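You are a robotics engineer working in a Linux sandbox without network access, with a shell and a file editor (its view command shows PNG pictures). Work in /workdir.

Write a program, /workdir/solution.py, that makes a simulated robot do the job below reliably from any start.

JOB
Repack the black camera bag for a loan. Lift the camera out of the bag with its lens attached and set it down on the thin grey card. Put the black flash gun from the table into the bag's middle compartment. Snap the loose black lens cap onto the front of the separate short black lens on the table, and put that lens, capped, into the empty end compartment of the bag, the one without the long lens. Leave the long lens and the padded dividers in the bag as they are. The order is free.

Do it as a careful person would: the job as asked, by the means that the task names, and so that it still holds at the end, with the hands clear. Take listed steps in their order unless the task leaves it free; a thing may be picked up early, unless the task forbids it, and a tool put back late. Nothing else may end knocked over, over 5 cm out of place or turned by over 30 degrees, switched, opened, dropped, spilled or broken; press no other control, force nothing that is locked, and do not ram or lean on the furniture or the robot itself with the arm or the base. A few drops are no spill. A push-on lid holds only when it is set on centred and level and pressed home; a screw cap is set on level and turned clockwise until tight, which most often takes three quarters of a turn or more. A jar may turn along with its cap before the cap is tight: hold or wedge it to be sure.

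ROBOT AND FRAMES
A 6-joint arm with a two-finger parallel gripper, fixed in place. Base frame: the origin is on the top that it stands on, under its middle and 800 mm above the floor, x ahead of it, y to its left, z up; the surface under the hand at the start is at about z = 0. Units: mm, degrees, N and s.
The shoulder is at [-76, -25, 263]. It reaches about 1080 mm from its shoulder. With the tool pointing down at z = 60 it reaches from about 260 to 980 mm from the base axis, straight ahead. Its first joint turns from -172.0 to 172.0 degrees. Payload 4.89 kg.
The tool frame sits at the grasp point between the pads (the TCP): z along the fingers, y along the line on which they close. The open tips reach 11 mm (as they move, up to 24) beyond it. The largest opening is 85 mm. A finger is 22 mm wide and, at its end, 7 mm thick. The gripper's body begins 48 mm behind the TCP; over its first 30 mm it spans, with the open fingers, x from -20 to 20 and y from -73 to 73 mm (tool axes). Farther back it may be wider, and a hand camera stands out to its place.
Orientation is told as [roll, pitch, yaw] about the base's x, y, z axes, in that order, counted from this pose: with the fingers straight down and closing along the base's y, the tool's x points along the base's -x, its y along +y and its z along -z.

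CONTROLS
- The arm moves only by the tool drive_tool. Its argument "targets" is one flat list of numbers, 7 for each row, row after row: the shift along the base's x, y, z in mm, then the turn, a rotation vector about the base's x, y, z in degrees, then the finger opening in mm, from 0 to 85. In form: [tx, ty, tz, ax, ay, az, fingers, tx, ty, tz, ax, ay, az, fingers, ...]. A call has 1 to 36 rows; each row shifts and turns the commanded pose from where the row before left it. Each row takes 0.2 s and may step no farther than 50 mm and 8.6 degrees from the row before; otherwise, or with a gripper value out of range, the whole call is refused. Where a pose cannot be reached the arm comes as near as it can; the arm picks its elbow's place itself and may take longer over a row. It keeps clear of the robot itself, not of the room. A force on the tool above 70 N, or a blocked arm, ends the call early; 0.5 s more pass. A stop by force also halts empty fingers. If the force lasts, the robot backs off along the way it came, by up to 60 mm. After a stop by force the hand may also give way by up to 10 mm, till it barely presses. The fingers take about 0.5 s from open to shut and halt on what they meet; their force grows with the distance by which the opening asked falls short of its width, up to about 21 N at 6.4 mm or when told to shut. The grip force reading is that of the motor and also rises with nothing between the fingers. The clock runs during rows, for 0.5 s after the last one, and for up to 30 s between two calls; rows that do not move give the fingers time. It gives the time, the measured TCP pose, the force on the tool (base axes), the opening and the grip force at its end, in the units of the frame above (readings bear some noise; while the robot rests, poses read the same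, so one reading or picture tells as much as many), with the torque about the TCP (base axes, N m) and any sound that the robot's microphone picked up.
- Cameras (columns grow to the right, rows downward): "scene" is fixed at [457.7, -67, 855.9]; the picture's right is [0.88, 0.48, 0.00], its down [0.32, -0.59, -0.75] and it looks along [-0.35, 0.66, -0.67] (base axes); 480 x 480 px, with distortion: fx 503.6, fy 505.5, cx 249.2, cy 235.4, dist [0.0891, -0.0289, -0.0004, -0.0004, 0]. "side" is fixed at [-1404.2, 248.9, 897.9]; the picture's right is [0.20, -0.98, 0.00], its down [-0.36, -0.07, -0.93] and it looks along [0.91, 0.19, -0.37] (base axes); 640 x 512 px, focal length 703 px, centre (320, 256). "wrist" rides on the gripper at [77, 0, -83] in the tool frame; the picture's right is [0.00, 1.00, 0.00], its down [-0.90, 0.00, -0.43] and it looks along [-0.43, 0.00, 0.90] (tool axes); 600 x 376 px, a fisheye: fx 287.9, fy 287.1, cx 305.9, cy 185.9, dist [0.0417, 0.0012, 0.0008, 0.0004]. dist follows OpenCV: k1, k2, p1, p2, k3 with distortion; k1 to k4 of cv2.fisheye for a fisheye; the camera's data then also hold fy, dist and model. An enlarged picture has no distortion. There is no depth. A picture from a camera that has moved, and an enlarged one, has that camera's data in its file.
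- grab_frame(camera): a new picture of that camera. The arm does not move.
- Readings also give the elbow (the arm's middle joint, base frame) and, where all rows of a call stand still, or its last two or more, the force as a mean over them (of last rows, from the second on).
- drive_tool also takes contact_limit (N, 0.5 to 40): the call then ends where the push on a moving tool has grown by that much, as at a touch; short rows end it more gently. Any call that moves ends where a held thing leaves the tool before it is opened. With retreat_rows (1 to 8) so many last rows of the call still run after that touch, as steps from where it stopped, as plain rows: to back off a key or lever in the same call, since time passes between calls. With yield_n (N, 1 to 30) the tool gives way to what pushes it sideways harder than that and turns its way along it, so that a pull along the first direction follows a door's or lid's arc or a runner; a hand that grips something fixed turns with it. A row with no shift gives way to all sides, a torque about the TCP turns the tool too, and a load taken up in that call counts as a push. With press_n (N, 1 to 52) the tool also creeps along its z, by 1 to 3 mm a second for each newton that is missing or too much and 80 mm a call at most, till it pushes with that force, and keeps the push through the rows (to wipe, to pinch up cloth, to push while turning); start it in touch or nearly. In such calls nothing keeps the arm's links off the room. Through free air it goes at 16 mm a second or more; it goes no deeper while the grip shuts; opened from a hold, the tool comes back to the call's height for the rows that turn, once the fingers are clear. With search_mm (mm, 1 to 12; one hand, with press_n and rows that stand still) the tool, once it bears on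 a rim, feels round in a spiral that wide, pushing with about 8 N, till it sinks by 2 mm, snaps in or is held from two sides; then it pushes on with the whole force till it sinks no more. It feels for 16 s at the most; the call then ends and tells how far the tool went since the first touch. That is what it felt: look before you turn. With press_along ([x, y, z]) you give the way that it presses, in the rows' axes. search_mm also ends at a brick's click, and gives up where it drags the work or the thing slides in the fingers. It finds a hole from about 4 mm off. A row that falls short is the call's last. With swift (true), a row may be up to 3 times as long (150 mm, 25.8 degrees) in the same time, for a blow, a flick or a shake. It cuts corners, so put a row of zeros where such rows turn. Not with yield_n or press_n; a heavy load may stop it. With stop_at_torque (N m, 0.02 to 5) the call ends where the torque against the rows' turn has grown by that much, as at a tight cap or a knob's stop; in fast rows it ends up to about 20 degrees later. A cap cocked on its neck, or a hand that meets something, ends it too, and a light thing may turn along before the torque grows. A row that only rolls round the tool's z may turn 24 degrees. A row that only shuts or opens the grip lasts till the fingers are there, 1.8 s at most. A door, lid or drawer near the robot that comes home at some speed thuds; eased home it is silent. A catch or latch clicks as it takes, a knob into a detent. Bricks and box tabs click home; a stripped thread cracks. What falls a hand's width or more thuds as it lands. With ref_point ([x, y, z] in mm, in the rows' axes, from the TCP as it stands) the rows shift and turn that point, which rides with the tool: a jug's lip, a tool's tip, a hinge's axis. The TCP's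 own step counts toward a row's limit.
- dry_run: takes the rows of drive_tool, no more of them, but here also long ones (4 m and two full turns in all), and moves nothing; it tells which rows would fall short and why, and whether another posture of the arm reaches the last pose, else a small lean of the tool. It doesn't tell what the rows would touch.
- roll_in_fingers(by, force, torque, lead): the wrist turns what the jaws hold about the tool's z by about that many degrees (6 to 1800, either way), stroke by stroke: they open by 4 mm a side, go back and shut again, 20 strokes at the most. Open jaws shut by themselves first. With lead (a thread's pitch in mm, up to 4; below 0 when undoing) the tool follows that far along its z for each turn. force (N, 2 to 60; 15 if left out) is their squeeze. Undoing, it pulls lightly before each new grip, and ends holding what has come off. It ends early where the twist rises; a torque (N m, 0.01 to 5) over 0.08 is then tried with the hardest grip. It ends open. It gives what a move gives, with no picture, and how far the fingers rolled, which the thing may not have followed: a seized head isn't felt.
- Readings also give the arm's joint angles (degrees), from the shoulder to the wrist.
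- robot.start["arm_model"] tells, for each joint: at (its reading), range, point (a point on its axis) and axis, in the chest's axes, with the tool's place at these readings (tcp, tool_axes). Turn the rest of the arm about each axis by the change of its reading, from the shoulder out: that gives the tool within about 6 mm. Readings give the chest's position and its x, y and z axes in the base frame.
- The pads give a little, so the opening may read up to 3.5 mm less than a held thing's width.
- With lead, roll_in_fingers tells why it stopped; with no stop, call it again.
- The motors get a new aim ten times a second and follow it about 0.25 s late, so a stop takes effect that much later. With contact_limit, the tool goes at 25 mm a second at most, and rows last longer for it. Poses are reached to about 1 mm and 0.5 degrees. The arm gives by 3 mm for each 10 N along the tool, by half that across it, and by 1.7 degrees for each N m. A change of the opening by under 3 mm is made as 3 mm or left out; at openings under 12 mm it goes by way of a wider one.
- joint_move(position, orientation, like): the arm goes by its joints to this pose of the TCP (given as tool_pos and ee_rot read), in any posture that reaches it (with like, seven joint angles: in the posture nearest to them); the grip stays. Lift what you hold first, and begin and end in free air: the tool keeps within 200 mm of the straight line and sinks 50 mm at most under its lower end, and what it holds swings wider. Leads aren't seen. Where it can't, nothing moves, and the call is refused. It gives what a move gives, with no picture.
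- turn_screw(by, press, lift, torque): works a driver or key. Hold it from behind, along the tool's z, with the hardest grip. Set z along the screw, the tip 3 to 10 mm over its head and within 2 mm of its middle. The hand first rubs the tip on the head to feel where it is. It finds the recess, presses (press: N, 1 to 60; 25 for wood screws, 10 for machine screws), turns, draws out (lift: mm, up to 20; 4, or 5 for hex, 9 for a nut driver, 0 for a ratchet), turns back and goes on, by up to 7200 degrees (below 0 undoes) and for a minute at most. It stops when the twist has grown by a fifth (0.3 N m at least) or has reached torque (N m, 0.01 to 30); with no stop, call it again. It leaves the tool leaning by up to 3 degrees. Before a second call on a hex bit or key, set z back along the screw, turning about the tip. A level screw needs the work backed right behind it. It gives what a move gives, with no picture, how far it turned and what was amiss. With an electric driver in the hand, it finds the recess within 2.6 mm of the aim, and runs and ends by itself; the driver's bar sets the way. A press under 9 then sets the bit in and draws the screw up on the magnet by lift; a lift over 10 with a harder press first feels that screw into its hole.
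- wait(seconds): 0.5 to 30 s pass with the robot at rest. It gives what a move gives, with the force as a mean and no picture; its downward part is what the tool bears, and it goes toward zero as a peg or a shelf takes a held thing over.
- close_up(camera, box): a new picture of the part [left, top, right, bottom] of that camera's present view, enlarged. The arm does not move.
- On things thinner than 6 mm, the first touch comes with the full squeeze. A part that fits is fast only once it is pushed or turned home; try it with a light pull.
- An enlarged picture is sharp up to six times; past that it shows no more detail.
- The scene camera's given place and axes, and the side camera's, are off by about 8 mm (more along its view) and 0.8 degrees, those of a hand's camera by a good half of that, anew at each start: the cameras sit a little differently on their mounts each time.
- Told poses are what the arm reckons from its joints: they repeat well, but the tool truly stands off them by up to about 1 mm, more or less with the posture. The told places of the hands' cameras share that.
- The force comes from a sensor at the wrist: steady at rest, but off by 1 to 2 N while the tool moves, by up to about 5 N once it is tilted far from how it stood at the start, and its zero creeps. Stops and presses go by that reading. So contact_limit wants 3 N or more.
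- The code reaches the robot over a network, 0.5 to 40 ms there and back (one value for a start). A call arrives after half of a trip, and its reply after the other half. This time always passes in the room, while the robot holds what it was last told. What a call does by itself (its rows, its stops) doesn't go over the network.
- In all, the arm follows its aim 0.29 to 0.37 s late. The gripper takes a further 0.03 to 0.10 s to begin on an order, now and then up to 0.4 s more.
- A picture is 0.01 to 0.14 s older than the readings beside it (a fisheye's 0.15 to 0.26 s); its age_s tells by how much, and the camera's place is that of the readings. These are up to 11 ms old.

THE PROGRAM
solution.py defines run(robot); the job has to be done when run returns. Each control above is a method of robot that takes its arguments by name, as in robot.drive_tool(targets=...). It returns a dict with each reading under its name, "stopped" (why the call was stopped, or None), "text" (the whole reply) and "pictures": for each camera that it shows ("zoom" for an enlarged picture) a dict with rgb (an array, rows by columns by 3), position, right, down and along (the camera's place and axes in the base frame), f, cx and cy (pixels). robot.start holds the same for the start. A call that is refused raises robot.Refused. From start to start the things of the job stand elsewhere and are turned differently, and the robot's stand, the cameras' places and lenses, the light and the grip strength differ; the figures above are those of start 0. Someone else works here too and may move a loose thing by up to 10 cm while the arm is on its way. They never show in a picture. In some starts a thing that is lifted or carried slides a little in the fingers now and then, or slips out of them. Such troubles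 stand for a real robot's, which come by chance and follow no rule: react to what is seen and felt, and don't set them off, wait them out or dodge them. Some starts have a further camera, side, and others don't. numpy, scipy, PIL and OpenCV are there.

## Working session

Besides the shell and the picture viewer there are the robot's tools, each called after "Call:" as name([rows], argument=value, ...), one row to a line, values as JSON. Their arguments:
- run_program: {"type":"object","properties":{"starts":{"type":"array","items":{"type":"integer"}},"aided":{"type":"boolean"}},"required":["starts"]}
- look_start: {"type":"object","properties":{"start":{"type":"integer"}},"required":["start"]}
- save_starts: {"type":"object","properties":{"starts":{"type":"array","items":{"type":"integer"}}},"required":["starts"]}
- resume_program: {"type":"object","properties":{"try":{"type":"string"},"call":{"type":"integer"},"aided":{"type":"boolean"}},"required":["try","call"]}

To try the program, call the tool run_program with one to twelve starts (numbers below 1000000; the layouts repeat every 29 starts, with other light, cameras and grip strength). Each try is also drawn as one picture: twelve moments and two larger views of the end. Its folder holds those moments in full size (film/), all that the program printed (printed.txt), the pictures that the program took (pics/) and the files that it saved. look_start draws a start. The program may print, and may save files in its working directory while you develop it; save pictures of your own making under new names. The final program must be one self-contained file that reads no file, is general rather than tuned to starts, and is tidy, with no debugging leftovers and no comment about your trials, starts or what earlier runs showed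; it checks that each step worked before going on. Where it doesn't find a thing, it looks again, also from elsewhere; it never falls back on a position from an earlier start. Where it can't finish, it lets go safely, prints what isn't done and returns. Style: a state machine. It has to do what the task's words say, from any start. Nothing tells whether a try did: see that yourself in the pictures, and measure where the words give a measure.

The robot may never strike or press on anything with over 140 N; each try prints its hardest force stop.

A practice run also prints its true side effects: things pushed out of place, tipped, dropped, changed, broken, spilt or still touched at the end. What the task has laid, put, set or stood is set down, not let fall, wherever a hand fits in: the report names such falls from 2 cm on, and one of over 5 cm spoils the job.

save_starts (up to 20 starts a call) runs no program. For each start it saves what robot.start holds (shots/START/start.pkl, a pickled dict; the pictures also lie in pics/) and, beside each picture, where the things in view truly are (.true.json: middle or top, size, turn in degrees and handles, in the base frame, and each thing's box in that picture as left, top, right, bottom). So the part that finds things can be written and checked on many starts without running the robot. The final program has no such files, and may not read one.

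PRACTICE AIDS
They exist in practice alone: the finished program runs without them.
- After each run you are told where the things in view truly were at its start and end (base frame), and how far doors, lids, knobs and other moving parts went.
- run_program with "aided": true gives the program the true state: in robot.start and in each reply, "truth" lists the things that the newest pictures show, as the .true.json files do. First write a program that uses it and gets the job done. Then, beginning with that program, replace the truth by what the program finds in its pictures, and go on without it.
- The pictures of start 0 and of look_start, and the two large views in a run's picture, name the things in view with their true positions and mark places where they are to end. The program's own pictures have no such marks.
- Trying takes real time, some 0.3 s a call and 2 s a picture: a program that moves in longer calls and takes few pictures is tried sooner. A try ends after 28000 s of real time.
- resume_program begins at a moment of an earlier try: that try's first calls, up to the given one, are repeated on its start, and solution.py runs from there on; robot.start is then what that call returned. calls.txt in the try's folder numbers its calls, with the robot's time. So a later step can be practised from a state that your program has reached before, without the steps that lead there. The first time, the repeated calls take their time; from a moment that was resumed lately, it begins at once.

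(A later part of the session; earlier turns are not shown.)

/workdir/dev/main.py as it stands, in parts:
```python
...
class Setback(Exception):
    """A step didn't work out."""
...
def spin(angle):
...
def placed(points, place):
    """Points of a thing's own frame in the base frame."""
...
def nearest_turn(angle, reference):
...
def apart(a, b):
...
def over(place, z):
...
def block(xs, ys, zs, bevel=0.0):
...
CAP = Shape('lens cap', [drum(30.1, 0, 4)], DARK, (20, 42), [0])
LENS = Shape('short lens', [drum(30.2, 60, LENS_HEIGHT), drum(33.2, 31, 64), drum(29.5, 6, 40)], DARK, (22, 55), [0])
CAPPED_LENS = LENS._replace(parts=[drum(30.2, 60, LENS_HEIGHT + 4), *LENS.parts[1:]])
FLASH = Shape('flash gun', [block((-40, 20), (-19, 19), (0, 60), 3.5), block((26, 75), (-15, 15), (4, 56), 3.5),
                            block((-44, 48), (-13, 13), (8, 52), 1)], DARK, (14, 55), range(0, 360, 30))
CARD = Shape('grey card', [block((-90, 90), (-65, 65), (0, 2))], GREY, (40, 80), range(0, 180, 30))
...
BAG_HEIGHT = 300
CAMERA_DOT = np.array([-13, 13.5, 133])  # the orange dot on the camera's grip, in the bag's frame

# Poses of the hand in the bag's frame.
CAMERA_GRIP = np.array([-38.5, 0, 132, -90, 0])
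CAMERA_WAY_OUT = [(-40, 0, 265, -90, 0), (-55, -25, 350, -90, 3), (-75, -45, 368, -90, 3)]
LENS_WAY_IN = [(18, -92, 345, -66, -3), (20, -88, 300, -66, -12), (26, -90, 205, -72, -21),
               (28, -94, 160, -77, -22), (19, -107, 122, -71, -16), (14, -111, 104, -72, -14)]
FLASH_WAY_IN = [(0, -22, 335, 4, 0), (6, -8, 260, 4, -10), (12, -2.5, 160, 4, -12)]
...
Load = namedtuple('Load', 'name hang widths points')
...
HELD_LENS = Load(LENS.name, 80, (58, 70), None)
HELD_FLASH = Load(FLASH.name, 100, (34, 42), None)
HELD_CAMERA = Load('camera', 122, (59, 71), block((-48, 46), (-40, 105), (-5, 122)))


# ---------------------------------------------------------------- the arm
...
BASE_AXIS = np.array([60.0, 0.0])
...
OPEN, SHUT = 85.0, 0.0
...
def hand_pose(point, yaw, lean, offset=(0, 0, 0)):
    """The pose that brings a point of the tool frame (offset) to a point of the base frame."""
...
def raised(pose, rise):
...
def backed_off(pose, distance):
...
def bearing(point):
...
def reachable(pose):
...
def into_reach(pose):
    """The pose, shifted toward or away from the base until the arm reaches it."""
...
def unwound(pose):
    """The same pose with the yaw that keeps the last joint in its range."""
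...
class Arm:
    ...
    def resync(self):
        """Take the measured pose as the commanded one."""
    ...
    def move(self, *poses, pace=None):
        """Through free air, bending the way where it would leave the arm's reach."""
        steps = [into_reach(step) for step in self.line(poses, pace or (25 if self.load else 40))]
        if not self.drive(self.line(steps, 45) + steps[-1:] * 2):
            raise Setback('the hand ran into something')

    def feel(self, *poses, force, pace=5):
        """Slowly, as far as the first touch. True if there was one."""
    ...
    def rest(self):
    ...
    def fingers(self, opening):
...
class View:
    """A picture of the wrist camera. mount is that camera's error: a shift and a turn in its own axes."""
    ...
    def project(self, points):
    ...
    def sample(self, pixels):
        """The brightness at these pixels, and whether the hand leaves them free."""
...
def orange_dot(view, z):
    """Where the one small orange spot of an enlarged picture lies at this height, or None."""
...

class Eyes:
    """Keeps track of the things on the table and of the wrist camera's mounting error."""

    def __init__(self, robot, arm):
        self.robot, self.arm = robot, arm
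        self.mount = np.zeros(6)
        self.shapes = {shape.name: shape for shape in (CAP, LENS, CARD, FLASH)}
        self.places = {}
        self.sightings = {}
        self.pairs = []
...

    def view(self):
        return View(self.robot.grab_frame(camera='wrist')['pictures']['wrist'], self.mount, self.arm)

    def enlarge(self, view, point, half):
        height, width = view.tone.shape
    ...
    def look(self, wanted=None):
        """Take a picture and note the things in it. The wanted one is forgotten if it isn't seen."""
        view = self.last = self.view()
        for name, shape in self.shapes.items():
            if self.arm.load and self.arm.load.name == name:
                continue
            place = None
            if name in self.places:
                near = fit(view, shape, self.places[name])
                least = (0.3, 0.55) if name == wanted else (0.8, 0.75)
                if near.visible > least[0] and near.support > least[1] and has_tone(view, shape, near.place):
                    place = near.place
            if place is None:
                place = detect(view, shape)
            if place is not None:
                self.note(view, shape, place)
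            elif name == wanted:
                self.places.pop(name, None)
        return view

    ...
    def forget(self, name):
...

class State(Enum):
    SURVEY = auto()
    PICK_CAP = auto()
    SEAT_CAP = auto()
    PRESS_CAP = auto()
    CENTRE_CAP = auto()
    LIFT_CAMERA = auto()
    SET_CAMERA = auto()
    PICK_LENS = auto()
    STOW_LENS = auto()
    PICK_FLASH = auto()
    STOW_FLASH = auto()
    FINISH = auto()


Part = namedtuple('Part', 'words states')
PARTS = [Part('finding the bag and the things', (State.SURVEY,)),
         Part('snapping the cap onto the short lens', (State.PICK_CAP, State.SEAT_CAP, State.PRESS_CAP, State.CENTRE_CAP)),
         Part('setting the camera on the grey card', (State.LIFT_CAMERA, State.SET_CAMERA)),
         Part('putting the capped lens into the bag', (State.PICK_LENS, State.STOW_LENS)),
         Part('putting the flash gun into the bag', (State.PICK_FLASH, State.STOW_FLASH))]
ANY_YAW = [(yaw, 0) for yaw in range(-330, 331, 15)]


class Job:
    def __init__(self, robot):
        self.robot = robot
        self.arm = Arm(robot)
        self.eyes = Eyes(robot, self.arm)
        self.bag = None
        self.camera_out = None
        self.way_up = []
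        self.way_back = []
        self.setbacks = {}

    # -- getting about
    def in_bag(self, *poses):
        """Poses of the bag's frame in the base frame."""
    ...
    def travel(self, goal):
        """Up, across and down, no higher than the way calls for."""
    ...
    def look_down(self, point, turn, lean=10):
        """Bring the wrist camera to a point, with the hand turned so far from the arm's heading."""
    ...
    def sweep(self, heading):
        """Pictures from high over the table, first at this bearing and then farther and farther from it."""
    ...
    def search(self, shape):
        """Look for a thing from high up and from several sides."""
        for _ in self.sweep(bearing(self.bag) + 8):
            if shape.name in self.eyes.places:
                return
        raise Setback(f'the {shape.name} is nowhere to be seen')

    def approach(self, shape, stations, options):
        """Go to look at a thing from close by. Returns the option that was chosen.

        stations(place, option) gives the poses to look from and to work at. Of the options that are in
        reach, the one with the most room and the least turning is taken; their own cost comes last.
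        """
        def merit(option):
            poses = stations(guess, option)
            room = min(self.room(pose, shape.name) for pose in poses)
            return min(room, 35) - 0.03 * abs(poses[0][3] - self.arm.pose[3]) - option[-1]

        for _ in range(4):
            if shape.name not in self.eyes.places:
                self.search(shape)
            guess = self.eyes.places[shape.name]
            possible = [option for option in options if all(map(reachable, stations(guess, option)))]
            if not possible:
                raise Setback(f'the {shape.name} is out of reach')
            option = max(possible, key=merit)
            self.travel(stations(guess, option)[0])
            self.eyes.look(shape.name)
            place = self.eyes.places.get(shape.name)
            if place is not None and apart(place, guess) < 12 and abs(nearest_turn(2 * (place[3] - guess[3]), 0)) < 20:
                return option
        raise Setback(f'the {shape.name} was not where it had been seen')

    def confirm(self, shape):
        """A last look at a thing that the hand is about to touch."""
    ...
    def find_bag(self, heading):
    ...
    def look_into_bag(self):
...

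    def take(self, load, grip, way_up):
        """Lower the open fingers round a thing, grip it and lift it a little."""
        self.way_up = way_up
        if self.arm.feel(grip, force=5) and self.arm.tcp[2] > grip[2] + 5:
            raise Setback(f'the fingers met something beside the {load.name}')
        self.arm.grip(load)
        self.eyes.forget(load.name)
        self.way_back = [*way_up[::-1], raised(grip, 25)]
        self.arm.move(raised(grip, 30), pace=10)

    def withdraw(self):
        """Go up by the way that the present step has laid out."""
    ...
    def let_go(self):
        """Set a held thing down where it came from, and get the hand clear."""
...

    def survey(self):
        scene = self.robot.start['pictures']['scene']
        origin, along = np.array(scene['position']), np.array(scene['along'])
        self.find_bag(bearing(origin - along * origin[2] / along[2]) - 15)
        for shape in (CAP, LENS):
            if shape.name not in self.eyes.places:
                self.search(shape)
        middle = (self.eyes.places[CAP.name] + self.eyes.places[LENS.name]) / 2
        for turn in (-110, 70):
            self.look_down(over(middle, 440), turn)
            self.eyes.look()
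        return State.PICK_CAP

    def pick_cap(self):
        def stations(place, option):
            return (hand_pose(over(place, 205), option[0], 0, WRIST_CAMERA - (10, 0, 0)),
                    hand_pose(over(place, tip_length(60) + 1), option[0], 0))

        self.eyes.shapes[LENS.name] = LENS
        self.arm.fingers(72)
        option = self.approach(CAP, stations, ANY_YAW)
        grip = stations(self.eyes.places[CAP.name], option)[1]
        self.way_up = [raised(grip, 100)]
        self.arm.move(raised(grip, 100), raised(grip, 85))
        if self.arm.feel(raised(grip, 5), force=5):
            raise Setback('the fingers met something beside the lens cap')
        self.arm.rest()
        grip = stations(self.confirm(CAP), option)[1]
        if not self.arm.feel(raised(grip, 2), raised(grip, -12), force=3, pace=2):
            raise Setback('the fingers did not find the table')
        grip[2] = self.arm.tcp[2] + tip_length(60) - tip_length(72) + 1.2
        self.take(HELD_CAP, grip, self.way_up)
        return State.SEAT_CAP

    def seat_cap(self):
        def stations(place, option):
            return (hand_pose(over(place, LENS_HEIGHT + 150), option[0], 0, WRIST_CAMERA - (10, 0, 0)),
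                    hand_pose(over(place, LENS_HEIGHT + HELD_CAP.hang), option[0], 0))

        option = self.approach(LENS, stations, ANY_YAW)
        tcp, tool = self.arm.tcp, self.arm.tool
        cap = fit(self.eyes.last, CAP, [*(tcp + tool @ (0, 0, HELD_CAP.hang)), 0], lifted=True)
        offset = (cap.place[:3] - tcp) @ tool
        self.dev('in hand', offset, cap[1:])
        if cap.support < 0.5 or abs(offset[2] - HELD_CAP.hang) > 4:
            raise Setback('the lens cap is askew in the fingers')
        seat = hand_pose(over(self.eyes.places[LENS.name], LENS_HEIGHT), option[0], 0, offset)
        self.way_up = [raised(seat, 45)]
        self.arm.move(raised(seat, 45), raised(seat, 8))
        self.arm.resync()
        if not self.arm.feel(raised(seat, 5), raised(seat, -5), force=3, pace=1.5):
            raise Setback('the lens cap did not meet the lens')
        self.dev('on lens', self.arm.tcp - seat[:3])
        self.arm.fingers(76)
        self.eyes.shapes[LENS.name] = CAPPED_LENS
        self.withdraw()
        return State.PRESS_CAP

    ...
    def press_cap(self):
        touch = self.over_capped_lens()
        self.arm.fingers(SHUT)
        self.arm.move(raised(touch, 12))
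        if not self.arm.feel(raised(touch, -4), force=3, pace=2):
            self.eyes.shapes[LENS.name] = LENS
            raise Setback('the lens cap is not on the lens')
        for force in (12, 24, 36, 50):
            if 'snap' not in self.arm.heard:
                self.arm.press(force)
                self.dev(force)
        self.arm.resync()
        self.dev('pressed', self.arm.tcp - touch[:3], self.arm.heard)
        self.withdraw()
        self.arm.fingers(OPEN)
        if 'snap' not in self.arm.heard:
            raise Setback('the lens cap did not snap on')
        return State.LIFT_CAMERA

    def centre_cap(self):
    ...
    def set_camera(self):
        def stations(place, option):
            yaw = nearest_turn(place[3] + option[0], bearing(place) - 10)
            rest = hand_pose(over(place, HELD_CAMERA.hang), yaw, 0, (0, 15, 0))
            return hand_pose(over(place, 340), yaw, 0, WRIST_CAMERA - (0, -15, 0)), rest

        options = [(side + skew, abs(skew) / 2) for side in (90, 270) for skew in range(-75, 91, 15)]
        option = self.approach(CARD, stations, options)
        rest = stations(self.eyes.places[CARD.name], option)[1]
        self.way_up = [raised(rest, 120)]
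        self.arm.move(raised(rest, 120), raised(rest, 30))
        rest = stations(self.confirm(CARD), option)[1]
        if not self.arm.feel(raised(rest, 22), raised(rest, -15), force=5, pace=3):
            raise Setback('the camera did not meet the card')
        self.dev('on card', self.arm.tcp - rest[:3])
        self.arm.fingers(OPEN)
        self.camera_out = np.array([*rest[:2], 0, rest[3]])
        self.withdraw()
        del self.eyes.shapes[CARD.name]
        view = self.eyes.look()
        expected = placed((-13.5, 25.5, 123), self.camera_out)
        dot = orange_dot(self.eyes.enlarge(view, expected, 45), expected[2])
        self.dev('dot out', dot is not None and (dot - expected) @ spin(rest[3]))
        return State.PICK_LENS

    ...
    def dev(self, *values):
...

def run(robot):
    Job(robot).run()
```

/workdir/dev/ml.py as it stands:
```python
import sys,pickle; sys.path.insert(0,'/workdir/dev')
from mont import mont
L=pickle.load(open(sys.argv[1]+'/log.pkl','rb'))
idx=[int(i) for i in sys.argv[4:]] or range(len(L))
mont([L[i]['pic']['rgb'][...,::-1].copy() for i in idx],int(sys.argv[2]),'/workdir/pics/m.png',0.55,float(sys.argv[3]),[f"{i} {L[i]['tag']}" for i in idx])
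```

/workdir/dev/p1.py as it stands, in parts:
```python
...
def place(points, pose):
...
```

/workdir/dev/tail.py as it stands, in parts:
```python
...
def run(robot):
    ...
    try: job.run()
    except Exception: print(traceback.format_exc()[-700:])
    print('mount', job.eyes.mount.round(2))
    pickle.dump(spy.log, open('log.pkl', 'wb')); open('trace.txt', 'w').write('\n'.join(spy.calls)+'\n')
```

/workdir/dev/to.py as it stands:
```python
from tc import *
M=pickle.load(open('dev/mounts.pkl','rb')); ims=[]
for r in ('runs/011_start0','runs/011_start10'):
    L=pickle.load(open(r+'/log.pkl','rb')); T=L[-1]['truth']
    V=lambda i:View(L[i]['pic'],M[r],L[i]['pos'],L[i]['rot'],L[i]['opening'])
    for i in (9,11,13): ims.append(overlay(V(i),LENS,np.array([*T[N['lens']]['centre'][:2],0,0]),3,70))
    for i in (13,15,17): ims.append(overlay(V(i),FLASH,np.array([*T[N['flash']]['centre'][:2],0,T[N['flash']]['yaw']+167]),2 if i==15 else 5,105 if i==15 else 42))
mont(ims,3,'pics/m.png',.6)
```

Call:
resume_program(try="015_start1", call=67, aided=true)

```text
start 1: the program ran to its end; ended at 143 s after 11 calls; force stops 0; side effects: none; picture: runs/017_start1/film.png
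truly, at the start (base frame, mm): reflex camera middle [793.0, 416.0, 74.0], turned 176.0 degrees; grey card middle [463.0, 585.0, 1.0], turned 170.0 degrees; flash gun middle [685.0, 682.0, 30.0], turned -101.0 degrees; fixed telephoto lens middle [519.0, 156.0, 42.0], turned 179.0 degrees; zip pull middle [696.0, 214.0, 231.0], turned -129.0 degrees; zip pull middle [624.0, 324.0, 60.0], turned 146.0 degrees
truly, at the end (base frame, mm): reflex camera middle [462.0, 568.0, 64.0], turned -93.0 degrees; grey card middle [463.0, 585.0, 1.0], turned 170.0 degrees; flash gun middle [685.0, 682.0, 30.0], turned -101.0 degrees; fixed telephoto lens middle [520.0, 157.0, 42.0], turned 179.0 degrees; card door middle [466.0, 544.0, 126.0], turned to -0.0 degrees (shut 0.0, open 120.0); right arrow key middle [465.0, 536.0, 99.0], slid to -0.0 (shut 0.0, open 2.0); erase button middle [485.0, 532.0, 100.0], slid to -0.0 (shut 0.0, open 2.0); up arrow key middle [459.0, 537.0, 92.0], slid to -0.0 (shut 0.0, open 2.0); middle info key middle [465.0, 535.0, 92.0], slid to -0.0 (shut 0.0, open 2.0); down arrow key middle [472.0, 534.0, 92.0], slid to -0.0 (shut 0.0, open 2.0); battery door middle [502.0, 562.0, 105.0], turned to 0.0 degrees (shut 0.0, open 110.0); mode dial middle [434.0, 557.0, 93.0], turned to 0.0 degrees (shut 0.0, open 180.0); shutter button middle [441.0, 593.0, 108.0], slid to -0.0 (shut 0.0, open 2.0); camera power switch middle [444.0, 594.0, 108.0], turned to 0.0 degrees (shut 0.0, open 35.0); left arrow key middle [465.0, 536.0, 86.0], slid to -0.0 (shut 0.0, open 2.0); play button middle [485.0, 532.0, 83.0], slid to -0.0 (shut 0.0, open 2.0)
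truly, parts that move: camera power switch turns from 0 (shut) to 35 (open) degrees: 0 at the start, 0 to 0 on the way, 0 at the end; shutter button slides from 0 (shut) to 2 (open) mm: -0 at the start, -0 to -0 on the way, -0 at the end; card door turns from 0 (shut) to 120 (open) degrees: -0 at the start, -0 to -0 on the way, -0 at the end; mode dial turns from 0 (shut) to 180 (open) degrees: 0 at the start, 0 to 0 on the way, 0 at the end; battery door turns from 0 (shut) to 110 (open) degrees: 0 at the start, 0 to 0 on the way, 0 at the end; right divider tab turns from -70 (shut) to 70 (open) degrees: 0 at the start, -0.3 to 0 on the way, -0.1 at the end; right divider front hook tape turns from -25 (shut) to 25 (open) degrees: -0 at the start, -0 to 0.2 on the way, 0.1 at the end; zoom ring turns from 0 (shut) to 70 (open) degrees: 0 at the start, 0 to 0.2 on the way, 0.2 at the end
 [436.0, 440.8, 142.0] F [-0.5, 0.8, 0.4] T [-0.14, -0.07, -0.02] w 85.1 []
 [443.5, 485.2, 199.1] F [0.4, 0.8, 1.0] T [-0.13, 0.05, 0.01] w 85.1 []
camera power switch [444.0, 594.0, 108.0] None [-0.99, 0.17, 0.0]
```

```bash
cd /workdir && python3 dev/ml.py runs/017_start1 2 1.1 1 3 && python3 -c "
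import pickle
L=pickle.load(open('runs/017_start1/log.pkl','rb'))
for k,t in L[-1]['truth'].items():
    if 'now' in t or 'reflex' in k or 'standard' in k: print(k,t['centre'],t.get('axis'),t.get('size'))
"
```

```text
reflex camera [462.0, 568.0, 64.0] None [123.0, 84.0, 70.0]
card door [466.0, 544.0, 126.0] [-0.99, 0.17, 0.0] None
camera power switch [444.0, 594.0, 108.0] [-0.99, 0.17, 0.0] None
shutter button [441.0, 593.0, 108.0] [0.99, -0.17, 0.0] None
battery door [502.0, 562.0, 105.0] [0.0, 0.0, -1.0] None
mode dial [434.0, 557.0, 93.0] [0.99, -0.17, 0.0] None
standard zoom lens [477.0, 623.0, 52.0] None [65.0, 65.0, 86.0]
zoom ring [478.0, 628.0, 52.0] [0.17, 0.99, 0.0] None
flash battery door [679.0, 670.0, 61.0] [-0.92, 0.4, 0.0] None
right divider front hook tape [729.0, 410.0, 76.0] [0.0, 0.0, 1.0] None
flash head [706.0, 731.0, 30.0] [0.0, 0.0, 1.0] None
right divider tab [736.0, 399.0, 76.0] [0.0, 0.0, 1.0] None
right arrow key [465.0, 536.0, 99.0] [0.17, 0.99, 0.0] None
up arrow key [459.0, 537.0, 92.0] [0.17, 0.99, 0.0] None
middle info key [465.0, 535.0, 92.0] [0.17, 0.99, 0.0] None
erase button [485.0, 532.0, 100.0] [0.17, 0.99, 0.0] None
down arrow key [472.0, 534.0, 92.0] [0.17, 0.99, 0.0] None
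left arrow key [465.0, 536.0, 86.0] [0.17, 0.99, 0.0] None
play button [485.0, 532.0, 83.0] [0.17, 0.99, 0.0] None
```

View /workdir/pics/m.png

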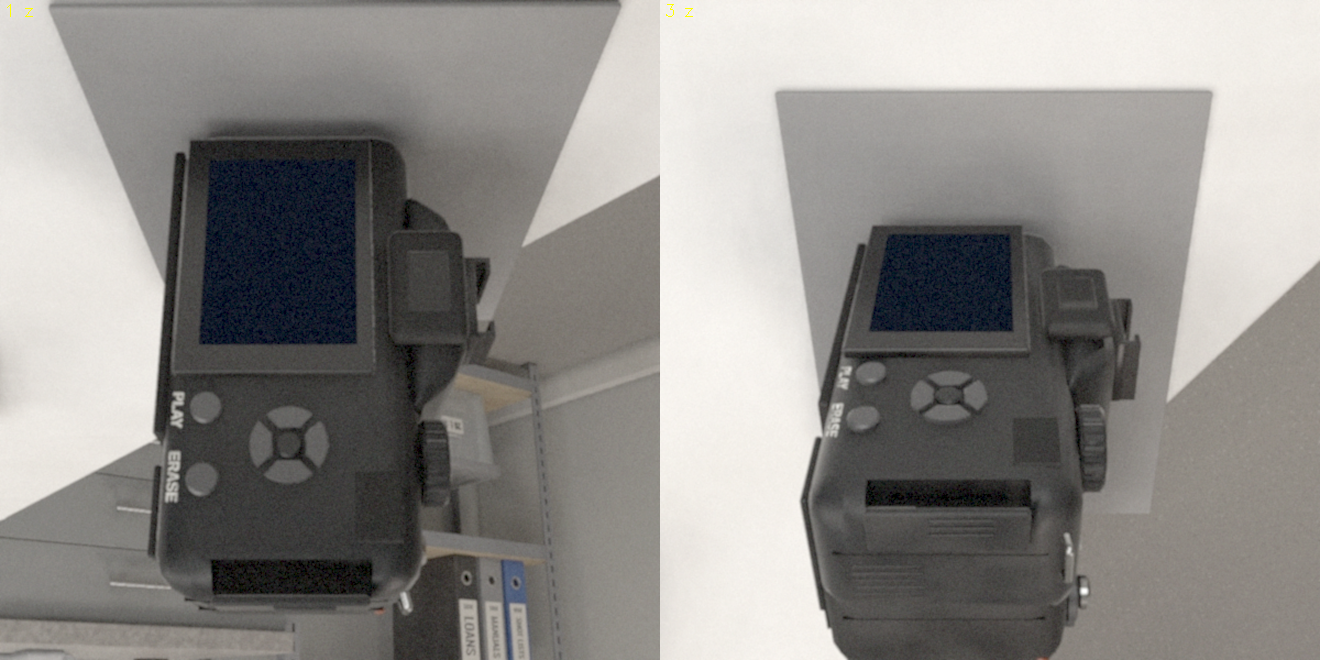

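```bash
cd /workdir && diff runs/015_start1/solution.py dev/last_solution.py && echo same; grep -n "CAMERA_GRIP" runs/015_start1/solution.py; for d in runs/014_start0 runs/015_*; do echo $d; grep -E "lift_camera t|set_camera t" $d/trace.txt | sed -E 's/\[.mean force[^]]*\].,? ?//' | cut -c1-150 | sed -n '3,6p;10p'; done
```

```text
same
115:CAMERA_GRIP = np.array([-38.5, 0, 132, -90, 0])
894:        grip, *way = self.in_bag(CAMERA_GRIP + shift, *CAMERA_WAY_OUT)
runs/014_start0
38 lift_camera t=74.0 n=6 {} p=[326.7, 749.2, 354.7] r=[0.2, 25.0, -73.1] F=[0.2, 0.0, 0.6] w=84.8 ]
41 lift_camera t=75.7 n=2 {} p=[326.7, 749.2, 354.6] r=[0.2, 25.0, -73.1] F=[0.0, -0.2, 0.6] w=77.5 ]
42 lift_camera t=78.3 n=10 {} p=[270.2, 804.8, 164.2] r=[0.1, 0.1, -90.3] F=[-0.5, 0.3, 0.1] w=77.5 ]
43 lift_camera t=80.7 n=8 {'contact_limit': 5} p=[270.7, 804.7, 130.0] r=[0.0, 0.1, -90.3] F=[-0.2, -0.1, -0.6] w=77.5 ['stopped in row 8: the force o
47 lift_camera t=88.9 n=15 {} p=[234.5, 759.7, 368.6] r=[-0.1, 3.0, -89.9] F=[-0.2, 0.2, -7.3] w=65.1 ]
runs/015_start1
56 lift_camera t=105.7 n=10 {} p=[796.6, 414.3, 158.7] r=[0.1, -0.3, -134.5] F=[0.5, 0.6, 0.7] w=77.3 ]
57 lift_camera t=107.9 n=8 {'contact_limit': 5} p=[796.7, 414.0, 118.8] r=[0.0, -0.4, -134.4] F=[0.0, -0.6, 0.4] w=77.3 []
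58 lift_camera t=109.1 n=2 {} p=[796.6, 414.2, 119.2] r=[0.1, -0.3, -134.5] F=[0.2, 0.1, 0.3] w=65.5 'heard: click, click, click']
59 lift_camera t=110.8 n=5 {} p=[796.2, 414.5, 148.4] r=[0.0, -0.3, -134.4] F=[-0.2, 0.8, -7.1] w=65.5 ]
65 set_camera t=126.2 n=16 {'contact_limit': 5} p=[461.1, 570.0, 126.7] r=[0.1, -0.3, -10.0] F=[0.4, 0.0, -5.0] w=64.8 ['stopped in row 7: the force o
runs/015_start10
41 lift_camera t=74.5 n=2 {} p=[800.6, 328.3, 354.7] r=[-0.3, 25.3, -119.6] F=[0.9, 0.8, 0.4] w=77.2 ]
42 lift_camera t=77.1 n=10 {} p=[796.9, 411.6, 164.4] r=[0.0, 0.3, -134.7] F=[0.0, 0.1, 0.6] w=77.2 ]
43 lift_camera t=79.4 n=8 {'contact_limit': 5} p=[797.3, 411.7, 124.8] r=[0.0, 0.3, -134.7] F=[0.6, -0.3, -0.1] w=77.2 []
44 lift_camera t=81.2 n=2 {} p=[797.0, 412.0, 125.2] r=[-0.1, 0.3, -134.7] F=[-0.7, 0.3, 1.3] w=65.5 'heard: click, click']
49 set_camera t=99.7 n=28 {} p=[639.1, 323.7, 498.0] r=[-0.3, 10.3, -55.5] F=[0.7, 0.9, -7.5] w=65.1 ]
runs/015_start13
40 lift_camera t=76.0 n=2 {} p=[330.1, 798.1, 358.0] r=[0.1, 25.2, -71.8] F=[-0.8, -1.3, -0.2] w=77.2 ]
41 lift_camera t=78.6 n=10 {} p=[272.5, 853.8, 167.7] r=[0.2, -0.1, -89.5] F=[-0.2, 0.0, 0.4] w=77.2 ]
42 lift_camera t=80.8 n=8 {'contact_limit': 5} p=[272.3, 853.7, 127.6] r=[0.2, -0.1, -89.5] F=[-0.6, 0.5, 1.1] w=77.2 []
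43 lift_camera t=82.0 n=2 {} p=[272.1, 853.6, 128.0] r=[0.1, -0.1, -89.5] F=[-0.8, 0.5, 0.3] w=65.6 'heard: click']
48 set_camera t=97.4 n=10 {} p=[21.0, 604.4, 147.8] r=[0.1, 0.1, 63.5] F=[-1.0, 0.2, -6.3] w=65.6 ]
runs/015_start14
41 lift_camera t=79.0 n=2 {} p=[794.7, -327.0, 353.4] r=[0.1, 25.1, -167.5] F=[0.0, -0.5, 0.3] w=76.8 ]
42 lift_camera t=81.5 n=9 {} p=[855.0, -270.8, 162.8] r=[0.0, 0.0, -179.8] F=[0.4, -0.3, 0.9] w=76.8 ]
43 lift_camera t=83.8 n=8 {'contact_limit': 5} p=[855.0, -270.9, 122.7] r=[0.0, 0.0, -179.8] F=[0.6, -1.3, 1.3] w=76.8 []
44 lift_camera t=85.7 n=2 {} p=[855.0, -270.8, 122.9] r=[0.1, 0.1, -179.8] F=[-0.1, -0.6, 1.6] w=65.7 'heard: click, click']
49 set_camera t=100.4 n=10 {} p=[700.1, 51.9, 142.9] r=[-0.2, 0.1, -61.5] F=[0.5, -1.2, -5.9] w=65.7 ]
runs/015_start2
41 lift_camera t=75.2 n=2 {} p=[333.3, 747.4, 354.5] r=[0.4, 25.1, -73.0] F=[0.1, -1.0, 1.0] w=77.2 ]
42 lift_camera t=77.8 n=10 {} p=[273.6, 802.9, 164.5] r=[0.1, 0.2, -89.5] F=[0.9, -0.5, -0.1] w=77.2 ]
43 lift_camera t=80.0 n=8 {'contact_limit': 5} p=[273.7, 803.1, 123.7] r=[0.1, 0.2, -89.5] F=[0.6, -0.4, -0.4] w=77.2 []
44 lift_camera t=81.2 n=2 {} p=[273.5, 802.8, 124.7] r=[0.1, 0.3, -89.5] F=[-0.6, -1.2, 1.1] w=66.4 'heard: click, click']
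49 set_camera t=96.2 n=10 {} p=[21.4, 693.3, 144.0] r=[0.1, 0.2, 55.3] F=[0.3, -0.3, -6.7] w=65.6 ]
runs/015_start7
41 lift_camera t=75.9 n=2 {} p=[761.9, 296.6, 354.5] r=[-0.3, 24.9, -120.6] F=[0.0, 1.0, -0.2] w=77.3 ]
42 lift_camera t=78.6 n=10 {} p=[761.7, 377.4, 164.4] r=[-0.2, 0.1, -134.6] F=[-0.2, 0.2, 0.3] w=77.3 ]
43 lift_camera t=80.9 n=8 {'contact_limit': 5} p=[761.6, 377.5, 124.0] r=[-0.2, 0.1, -134.6] F=[-0.1, 0.5, 0.4] w=77.3 []
44 lift_camera t=82.8 n=2 {} p=[761.7, 378.0, 124.9] r=[-0.3, 0.1, -134.7] F=[-0.5, 0.6, 0.2] w=65.1 'heard: click, click']
49 set_camera t=97.5 n=10 {} p=[351.6, 399.5, 144.3] r=[-0.4, 0.2, -19.0] F=[-0.6, 0.3, -6.4] w=65.1 ]
```

```bash
cd /workdir && cat > dev/tf.py <<'EOF'
import sys,pickle,glob; sys.path.insert(0,'/workdir/dev')
from main import *
from types import SimpleNamespace as NS
def view(l):
    return View(l['pic'], l['mount'], NS(gap=l['opening'], load=None, tool=l['rot'], tcp=l['pos']))
def detail(v, bag, xs, ys, z):
    g=np.stack(np.broadcast_arrays(np.arange(*xs,0.5)[:,None],np.arange(*ys,0.5)[None,:],z),-1)
    t,f=v.sample(v.project(placed(g,bag)))
    band=cv2.GaussianBlur(t,(0,0),1.5)-cv2.GaussianBlur(t,(0,0),5)
    return np.percentile(np.abs(band),97)/np.median(t), t, f.mean()
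ims=[]
for d in ['runs/014_start0']+sorted(glob.glob('runs/015_*')):
    L=pickle.load(open(d+'/log.pkl','rb'))
    Z=[l for l in L if l['pic']['rgb'].shape[0]==600 and ('pick_lens' in l['tag'] or 'stow_flash' in l['tag'])]
    out=[];row=[]
    for l in Z:
        v=view(l)
        a=detail(v,l['bag'],(-15,45),(-145,-90),100.); b=detail(v,l['bag'],(-45,55),(-25,25),70.)
        out.append((round(a[0],3),round(b[0],3),a[2],b[2])); row+= [cv2.resize(x[1],(110,160)) for x in (a,b)]
    print(d,out)
    if len(row)==4: ims.append(np.hstack(row))
im=np.vstack([np.hstack(ims[i:i+2]) for i in range(0,len(ims)-1,2)])
cv2.imwrite('pics/m.png',(im.clip(0,1)*255).astype(np.uint8))
EOF
python3 dev/tf.py
```

```text
runs/014_start0 []
runs/015_start1 [(np.float32(0.052), np.float32(0.029), np.float64(1.0), np.float64(1.0)), (np.float32(0.598), np.float32(0.364), np.float64(1.0), np.float64(1.0))]
runs/015_start10 [(np.float32(0.032), np.float32(0.024), np.float64(1.0), np.float64(1.0)), (np.float32(0.56), np.float32(0.378), np.float64(1.0), np.float64(1.0))]
runs/015_start13 [(np.float32(0.051), np.float32(0.025), np.float64(1.0), np.float64(1.0)), (np.float32(0.642), np.float32(0.299), np.float64(1.0), np.float64(1.0))]
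runs/015_start14 [(np.float32(0.041), np.float32(0.023), np.float64(1.0), np.float64(1.0)), (np.float32(0.574), np.float32(0.415), np.float64(1.0), np.float64(1.0))]
runs/015_start2 [(np.float32(0.036), np.float32(0.026), np.float64(1.0), np.float64(1.0)), (np.float32(0.596), np.float32(0.385), np.float64(1.0), np.float64(1.0))]
runs/015_start7 [(np.float32(0.044), np.float32(0.026), np.float64(1.0), np.float64(1.0)), (np.float32(0.64), np.float32(0.384), np.float64(1.0), np.float64(1.0))]
```

View /workdir/pics/m.png

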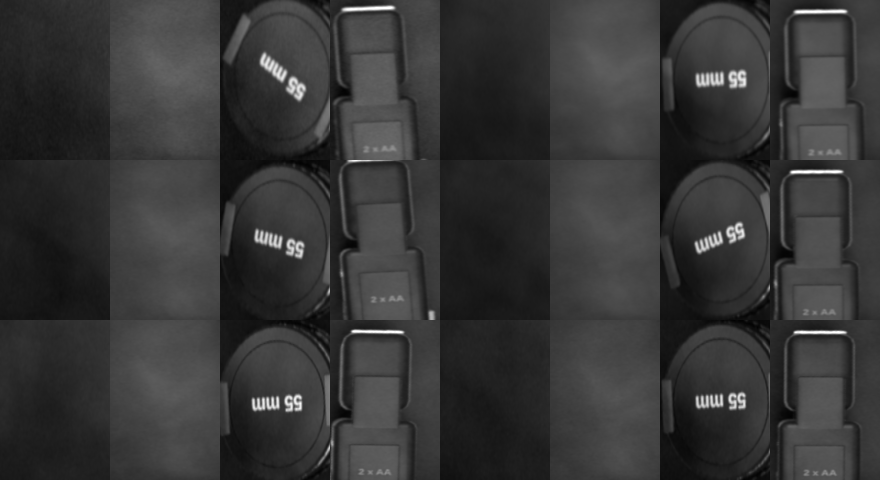

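```bash
cd /workdir && ls shots | tr '\n' ' '; ls shots/0 shots/0/pics; cat > dev/tr.py <<'EOF'
import sys,json,glob; sys.path.insert(0,'/workdir/dev')
from main import *
import pickle
def truth(s):
    T={}
    for f in glob.glob(f'shots/{s}/**/*.true.json',recursive=True):
        d=json.load(open(f)); d=d if isinstance(d,list) else d.get('things',d)
        for t in d: T[t['name']]=t
    return T
rng=np.random.default_rng(0)
for s in range(29):
    T=truth(s)
    try:
        f=np.array(T['flash gun']['centre']); h=np.array(T['flash head']['centre'])
    except KeyError as e: print(s,'missing',e); continue
    yaw=math.degrees(math.atan2(*(h-f)[1::-1]))
    def ok(place,lean=25):
        y=nearest_turn(place[3]+180,bearing(place)-10); g=hand_pose(placed((-4,0,45),place),y,lean,(0,0,23))
        return reachable(g) and reachable(backed_off(g,110))
    P=[np.array([f[0]+r*math.cos(a),f[1]+r*math.sin(a),0,yaw+t]) for a in np.arange(0,6.28,0.4) for r in (50,100) for t in (-25,0,25)]
    print(s,'r',round(apart(f,BASE_AXIS)),'rel',round(nearest_turn(yaw-bearing(f),0)),ok(np.array([*f[:2],0,yaw])),round(np.mean([ok(p) for p in P]),2),
      {k[:5]:round(apart(T[k]['centre'],BASE_AXIS)) for k in ('fifty-five millimetre lens cap','fixed telephoto lens','grey card') if k in T})
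EOF
python3 dev/tr.py
```

```text
0 1 10 11 12 13 14 15 16 17 18 19 2 20 21 22 23 24 25 26 27 28 3 4 5 6 7 8 9 shots/0:
pics
start.pkl

shots/0/pics:
000_scene.json
000_scene.png
000_scene.true.json
000_side.json
000_side.png
000_side.true.json
000_wrist.json
000_wrist.png
000_wrist.true.json
0 missing 'flash head'
1 missing 'flash head'
2 missing 'flash head'
3 missing 'flash head'
4 missing 'flash head'
5 missing 'flash head'
6 missing 'flash head'
7 missing 'flash head'
8 missing 'flash head'
9 missing 'flash head'
10 missing 'flash head'
11 missing 'flash head'
12 missing 'flash head'
13 missing 'flash head'
14 missing 'flash head'
15 missing 'flash head'
16 missing 'flash head'
17 missing 'flash head'
18 missing 'flash head'
19 missing 'flash head'
20 missing 'flash head'
21 missing 'flash head'
22 missing 'flash head'
23 missing 'flash head'
24 missing 'flash head'
25 missing 'flash head'
26 missing 'flash head'
27 missing 'flash head'
28 missing 'flash head'
```

```bash
cd /workdir && grep -n "flash" dev/tp.py dev/ts.py dev/to.py dev/t7.py dev/t8.py dev/tb.py 2>/dev/null | head; python3 - <<'EOF'
import json,glob
for s in range(29):
    T={}
    for f in glob.glob(f'shots/{s}/pics/*.true.json'):
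        d=json.load(open(f)); d=d if isinstance(d,list) else d.get('things',d)
        for t in d: T[t['name']]=t
    f=T.get('flash gun'); b=T.get('camera bag') or T.get('padded bag liner')
    print(s, f and (f['centre'][:2],f['yaw']), [k for k in T if 'flash' in k and k!='flash gun'], [T[k]['centre'][:2] for k in T if 'cap' in k or 'tele' in k or 'grey' in k])
EOF
```

```text
dev/tp.py:3:N={'cap':'fifty-five millimetre lens cap','lens':'fixed telephoto lens','flash':'flash gun','card':'grey card'}
dev/ts.py:4:def flash(q): return FLASH._replace(parts=[block((q[0],q[1]),(-q[2],q[2]),(0,60),q[3]),block((q[4],q[5]),(-q[6],q[6]),(30-q[7],30+q[7]),q[3]),block((q[8],48),(-q[9],q[9]),(30-q[10],30+q[10]),1)])
dev/ts.py:5:for mk,q,base in ((lens,[29.5,33,38,62,29.5,8],LENS),(flash,[-39,20,19,2.5,25,73,15,26,-48,10,12],FLASH)):
dev/to.py:7:    for i in (13,15,17): ims.append(overlay(V(i),FLASH,np.array([*T[N['flash']]['centre'][:2],0,T[N['flash']]['yaw']+167]),2 if i==15 else 5,105 if i==15 else 42))
dev/t7.py:13:F=[e for e in L if e['tag']=='flash'][-2:]
0 ([2.0, 917.0], -56.0) [] [[52.0, 722.0], [261.0, 385.0]]
1 ([685.0, 682.0], -101.0) [] [[463.0, 585.0], [519.0, 156.0]]
2 ([2.0, 917.0], -56.0) [] [[6.0, 704.0], [227.0, 419.0]]
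3 ([685.0, 682.0], -101.0) [] [[509.0, 540.0], [491.0, 129.0]]
4 ([2.0, 917.0], -56.0) [] [[23.0, 704.0], [191.0, 417.0], [191.0, 417.0]]
5 ([685.0, 682.0], -101.0) [] [[524.0, 541.0], [457.0, 182.0]]
6 ([2.0, 917.0], -56.0) [] [[49.0, 536.0], [218.0, 387.0], [70.0, 400.0]]
7 ([649.0, 647.0], -101.0) [] [[356.0, 414.0], [445.0, 86.0]]
8 ([2.0, 917.0], -56.0) [] [[50.0, 613.0], [212.0, 371.0]]
9 ([2.0, 917.0], -56.0) [] [[28.0, 533.0], [255.0, 361.0]]
10 ([685.0, 682.0], -101.0) [] [[310.0, 414.0], [426.0, 169.0]]
11 ([685.0, 682.0], -101.0) [] [[546.0, 553.0], [483.0, 158.0]]
12 ([2.0, 917.0], -56.0) [] [[73.0, 566.0], [221.0, 396.0]]
13 ([2.0, 967.0], -56.0) [] [[7.0, 612.0], [257.0, 475.0], [257.0, 475.0]]
14 ([967.0, -2.0], -146.0) [] [[714.0, 59.0], [477.0, -251.0]]
15 ([2.0, 917.0], -56.0) [] [[-6.0, 631.0], [244.0, 423.0]]
16 ([2.0, 967.0], -56.0) [] [[71.0, 724.0], [262.0, 474.0]]
17 ([685.0, 682.0], -101.0) [] [[450.0, 552.0], [474.0, 163.0]]
18 ([685.0, 682.0], -101.0) [] [[392.0, 474.0], [507.0, 144.0]]
19 ([2.0, 917.0], -56.0) [] [[83.0, 755.0], [231.0, 419.0]]
20 ([685.0, 682.0], -101.0) [] [[485.0, 597.0], [480.0, 120.0]]
21 ([649.0, 647.0], -101.0) [] [[385.0, 452.0], [404.0, 123.0]]
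22 ([685.0, 682.0], -101.0) [] [[361.0, 482.0], [465.0, 129.0]]
23 ([2.0, 917.0], -56.0) [] [[29.0, 636.0], [265.0, 416.0]]
24 ([649.0, 647.0], -101.0) [] [[479.0, 590.0], [441.0, 112.0]]
25 ([649.0, 647.0], -101.0) [] [[313.0, 423.0], [424.0, 138.0]]
26 ([685.0, 682.0], -101.0) [] [[310.0, 431.0], [466.0, 156.0]]
27 ([685.0, 682.0], -101.0) [] [[310.0, 428.0], [498.0, 181.0]]
28 ([649.0, 647.0], -101.0) [] [[385.0, 475.0], [438.0, 73.0]]
```

```bash
cd /workdir && cat > dev/tr.py <<'EOF'
import sys; sys.path.insert(0,'/workdir/dev')
from main import *
for f,yaw in (((2,917),111),((2,967),111),((685,682),66),((649,647),66),((967,-2),21)):
    def ok(place,lean,back=110):
        y=nearest_turn(place[3]+180,bearing(place)-10); g=hand_pose(placed((-4,0,45),place),y,lean,(0,0,23))
        return reachable(g) and reachable(backed_off(g,back))
    P=[np.array([f[0]+r*math.cos(a),f[1]+r*math.sin(a),0,yaw+t]) for a in np.arange(0,6.28,0.2) for r in (50,100) for t in (-25,0,25)]
    print(f,round(apart(f,BASE_AXIS)),round(yaw-bearing(f)),[(l,ok(np.array([*f,0,yaw]),l),round(np.mean([ok(p,l) for p in P]),2)) for l in (25,33,40,50)])
EOF
python3 dev/tr.py
```

```text
(2, 917) 919 17 [(25, np.True_, np.float64(0.63)), (33, np.True_, np.float64(0.66)), (40, np.True_, np.float64(0.67)), (50, np.True_, np.float64(0.67))]
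(2, 967) 969 18 [(25, np.True_, np.float64(0.49)), (33, np.True_, np.float64(0.56)), (40, np.True_, np.float64(0.59)), (50, np.True_, np.float64(0.62))]
(685, 682) 925 19 [(25, np.True_, np.float64(0.61)), (33, np.True_, np.float64(0.65)), (40, np.True_, np.float64(0.67)), (50, np.True_, np.float64(0.67))]
(649, 647) 875 18 [(25, np.True_, np.float64(0.68)), (33, np.True_, np.float64(0.67)), (40, np.True_, np.float64(0.67)), (50, np.True_, np.float64(0.67))]
(967, -2) 907 21 [(25, np.True_, np.float64(0.68)), (33, np.True_, np.float64(0.71)), (40, np.True_, np.float64(0.7)), (50, np.True_, np.float64(0.68))]
```

```bash
cd /workdir && cp dev/main.py dev/main_v1.py && python3 - <<'EOF'
s=open('dev/main.py').read()
def rep(a,b,n=1):
    global s
    assert s.count(a)==n,(a,s.count(a))
    s=s.replace(a,b)
rep("""            raise Setback('the hand ran into something')
""","""            raise Setback('the hand ran into something')
        self.resync()
""")
rep("""CAMERA_DOT = np.array([-13, 13.5, 133])  # the orange dot on the camera's grip, in the bag's frame

# Poses of the hand in the bag's frame.
CAMERA_GRIP = np.array([-38.5, 0, 132, -90, 0])
""","""END_COMPARTMENT = ((-15, 45), (-145, -90), 100)  # level patches that lens and flash gun cover: x, y, height
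MIDDLE_COMPARTMENT = ((-45, 55), (-25, 25), 70)
CAMERA_DOT = np.array([-13, 13.5, 133])  # the orange dot on the camera's grip

# Poses of the hand in the bag's frame. The grip on the camera ends above the keys on its back.
CAMERA_GRIP = np.array([-38.5, 0, 132.5, -90, 0])
""")
rep("""class Eyes:
""","""def is_filled(view, bag, compartment):
    \"\"\"Whether a compartment shows edges and lettering in place of its plain floor.\"\"\"
    xs, ys, z = compartment
    patch = np.stack(np.broadcast_arrays(np.arange(*xs, 0.5)[:, None], np.arange(*ys, 0.5)[None, :], z), -1)
    tone, _ = view.sample(view.project(placed(patch, bag)))
    detail = cv2.GaussianBlur(tone, (0, 0), 1.5) - cv2.GaussianBlur(tone, (0, 0), 5)
    return np.percentile(np.abs(detail), 97) > 0.14 * np.median(tone)


class Eyes:
""")
rep("""    def view(self):
        return View(self.robot.grab_frame(camera='wrist')['pictures']['wrist'], self.mount, self.arm)

""","")
rep("""        view = self.last = self.view()
""","""        view = self.last = View(self.robot.grab_frame(camera='wrist')['pictures']['wrist'], self.mount, self.arm)
""")
a=s.index("class State(Enum):"); b=s.index("ANY_YAW = ")
s=s[:a]+'''class State(Enum):
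    NEXT_PART = auto()
    SURVEY = auto()
    PICK_CAP = auto()
    SEAT_CAP = auto()
    PRESS_CAP = auto()
    CENTRE_CAP = auto()
    LIFT_CAMERA = auto()
    SET_CAMERA = auto()
    CHECK_CAMERA = auto()
    CHECK_LENS = auto()
    PICK_LENS = auto()
    STOW_LENS = auto()
    CHECK_FLASH = auto()
    PICK_FLASH = auto()
    STOW_FLASH = auto()
    FINISH = auto()


# A part of the job: its first state, and the parts that have to be done before it.
Part = namedtuple('Part', 'words first needs')
FINDING = Part('finding the bag', State.SURVEY, ())
CAPPING = Part('snapping the cap onto the short lens', State.PICK_CAP, (FINDING,))
UNPACKING = Part('setting the camera on the grey card', State.LIFT_CAMERA, (FINDING,))
PARTS = [FINDING, CAPPING, UNPACKING,
         Part('putting the capped lens into the end compartment', State.CHECK_LENS, (CAPPING,)),
         Part('putting the flash gun into the middle compartment', State.CHECK_FLASH, (UNPACKING,))]
TRIES = 6
'''+s[b:]
rep("""        self.setbacks = {}
""","""        self.part = None
        self.done = set()
        self.setbacks = dict.fromkeys(PARTS, 0)
        self.lifted = set()
""")
rep("""        self.arm.grip(load)
        self.eyes.forget(load.name)
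""","""        self.arm.grip(load)
        self.eyes.forget(load.name)
        self.lifted.add(load.name)
""")
rep("""    def take(self, load, grip, way_up):
""","""    def is_stowed(self, shape, compartment):
        \"\"\"Look into the bag. True if the thing has been lifted and its compartment is now filled.\"\"\"
        view = self.look_into_bag()
        if shape.name not in self.lifted:
            return False
        middle = placed((*np.mean(compartment[:2], axis=1), compartment[2]), self.bag)
        return is_filled(self.eyes.enlarge(view, middle, 100), self.bag, compartment)

    def take(self, load, grip, way_up):
""")
a=s.index("    def survey(self):"); b=s.index("    def pick_cap(self):")
s=s[:a]+'''    def next_part(self):
        for part in PARTS:
            if part not in self.done and self.setbacks[part] < TRIES and self.done.issuperset(part.needs):
                self.part = part
                return part.first
        return State.FINISH

    def part_done(self):
        self.done.add(self.part)
        return State.NEXT_PART

    def survey(self):
        scene = self.robot.start['pictures']['scene']
        origin, along = np.array(scene['position']), np.array(scene['along'])
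        self.find_bag(bearing(origin - along * origin[2] / along[2]) - 15)
        small = [shape for shape in (CAP, LENS) if shape.name in self.eyes.places or self.search(shape)]
        if small:
            middle = np.mean([self.eyes.places[shape.name] for shape in small], axis=0)
            for turn in (-110, 70):
                self.look_down(over(middle, 440), turn)
                self.eyes.look()
        return self.part_done()

'''+s[b:]
rep('''        """Look for a thing from high up and from several sides."""
        for _ in self.sweep(bearing(self.bag) + 8):
            if shape.name in self.eyes.places:
                return
        raise Setback(f'the {shape.name} is nowhere to be seen')
''','''        """Look for a thing from high up and from several sides. True once it is seen."""
        return any(shape.name in self.eyes.places for _ in self.sweep(bearing(self.bag) + 8))
''')
rep('''            if shape.name not in self.eyes.places:
                self.search(shape)
            guess''','''            if shape.name not in self.eyes.places and not self.search(shape):
                raise Setback(f'the {shape.name} is nowhere to be seen')
            guess''')
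rep("""        self.arm.move(raised(seat, 45), raised(seat, 8))
        self.arm.resync()
""","""        self.arm.move(raised(seat, 45), raised(seat, 8))
""")
rep("""            raise Setback('the lens cap did not snap on')
        return State.LIFT_CAMERA
""","""            raise Setback('the lens cap did not snap on')
        return self.part_done()
""")
a=s.index("        if not self.arm.feel(raised(rest, 22)"); b=s.index("def run(robot):\n    Job")
s=s[:a]+'''        if not self.arm.feel(raised(rest, -15), force=5, pace=3):
            raise Setback('the camera did not meet the card')
        self.dev('on card', self.arm.tcp - rest[:3])
        self.arm.fingers(OPEN)
        self.camera_out = np.array([*rest[:2], 0, rest[3]])
        self.withdraw()
        return State.CHECK_CAMERA

    def check_camera(self):
        expected = placed(HELD_CAMERA_DOT, self.camera_out)
        for turn in (0, 40, -40):
            self.travel(into_reach(unwound([*over(self.camera_out, 245), self.camera_out[3] + turn, 0])))
            dot = orange_dot(self.eyes.enlarge(self.eyes.look(), expected, 60), expected[2])
            self.dev('dot out', dot is not None and (dot - expected) @ spin(self.camera_out[3]))
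            if dot is not None and apart(dot, expected) < 20:
                del self.eyes.shapes[CARD.name]
                return self.part_done()
        raise Setback('the camera is not seen on the card')

    def check_lens(self):
        if not self.is_stowed(LENS, END_COMPARTMENT):
            return State.PICK_LENS
        del self.eyes.shapes[LENS.name]
        return self.part_done()

    def pick_lens(self):
        def stations(place, option):
            grip = hand_pose(over(place, 56), option[0], LENS_WAY_IN[-1][4], (0, 0, 19))
            return raised(grip, 95), grip

        option = self.approach(LENS, stations, ANY_YAW)
        self.arm.move(raised(stations(self.eyes.places[LENS.name], option)[1], 42))
        look, grip = stations(self.confirm(LENS), option)
        self.take(HELD_LENS, grip, [look])
        return State.STOW_LENS

    def stow_lens(self):
        way = self.in_bag(*LENS_WAY_IN)
        self.way_up = []
        self.travel(way[0])
        self.way_up = way[::-1]
        if self.arm.feel(*way[1:], force=14):
            raise Setback('the short lens was held up on its way into the bag')
        if not self.arm.feel(raised(way[-1], -35), force=6, pace=2):
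            raise Setback('the short lens did not meet the floor of the bag')
        self.dev('lens down', self.arm.tcp - way[-1][:3])
        self.arm.fingers(75)
        self.arm.move(*way[:2:-1], pace=6)
        self.withdraw()
        self.arm.fingers(OPEN)
        return State.CHECK_LENS

    def check_flash(self):
        return self.part_done() if self.is_stowed(FLASH, MIDDLE_COMPARTMENT) else State.PICK_FLASH

    def pick_flash(self):
        def stations(place, option):
            grip = unwound(hand_pose(placed((-4, 0, 45), place), place[3] + 180, option[0], (0, 0, 23)))
            return backed_off(grip, 110), grip

        option = self.approach(FLASH, stations, [(25, 0)])
        self.arm.fingers(62)
        self.arm.move(backed_off(stations(self.eyes.places[FLASH.name], option)[1], 35))
        grip = stations(self.confirm(FLASH), option)[1]
        self.take(HELD_FLASH, grip, [raised(grip, 70)])
        return State.STOW_FLASH

    def stow_flash(self):
        way = self.in_bag(*FLASH_WAY_IN)
        self.way_up = []
        self.travel(way[0])
        self.way_up = way[::-1]
        if self.arm.feel(*way[1:], force=10):
            raise Setback('the flash gun was held up on its way into the bag')
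        if not self.arm.feel(raised(way[-1], -60), force=4, pace=2.5):
            raise Setback('the flash gun did not meet the floor of the bag')
        self.dev('flash down', self.arm.tcp - way[-1][:3])
        self.arm.fingers(44)
        self.way_up = [backed_off(self.arm.pose, 45), *way[1::-1]]
        self.withdraw()
        self.arm.fingers(OPEN)
        return State.CHECK_FLASH

    def recover(self, state):
        """Get clear after a setback in a state. Returns the state to go on with."""
        self.setbacks[self.part] += 1
        for _ in range(3):
            try:
                self.let_go()
                break
            except (Setback, self.robot.Refused) as trouble:
                print(f'While letting go: {trouble}')
                self.arm.resync()
        cap_is_on = state in (State.PRESS_CAP, State.CENTRE_CAP) and self.eyes.shapes[LENS.name] is CAPPED_LENS
        return State.CENTRE_CAP if cap_is_on and self.setbacks[self.part] < TRIES else State.NEXT_PART

    def run(self):
        state = State.NEXT_PART
        while state is not State.FINISH:
            try:
                state = getattr(self, state.name.lower())()
            except (Setback, self.robot.Refused) as trouble:
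                print(f'Setback in {state.name}: {trouble}')
                self.arm.resync()
                state = self.recover(state)
        undone = [part.words for part in PARTS if part not in self.done]
        print('Not done: ' + '; '.join(undone) if undone else 'The bag is repacked.')


'''+s[b:]
rep("""HELD_CAMERA = Load('camera', 122, (59, 71), block((-48, 46), (-40, 105), (-5, 122)))
""","""HELD_CAMERA = Load('camera', 122, (59, 71), block((-48, 46), (-40, 105), (-5, 122)))
HELD_CAMERA_DOT = (-13.5, 25.5, 123)  # once it is set down, from the point under the hand
""")
open('dev/main.py','w').write(s)
t=open('dev/tail.py').read()
t=t.replace("def run(robot):","""def _dev(self, *values): print(*[np.round(v, 1 + isinstance(v, tuple)).tolist() if isinstance(v, (np.ndarray, tuple)) else v for v in values], end='; ')
Job.dev = _dev
def run(robot):""").replace("print('mount', job.eyes.mount.round(2))","print('heard', job.arm.heard.replace('heard: ', ' '))")
open('dev/tail.py','w').write(t)
EOF
cat dev/main.py dev/tail.py > solution.py && python3 -c "import solution" && python3 -m pyflakes dev/main.py 2>&1 | head
```

```text
python3.13: No module named pyflakes
```

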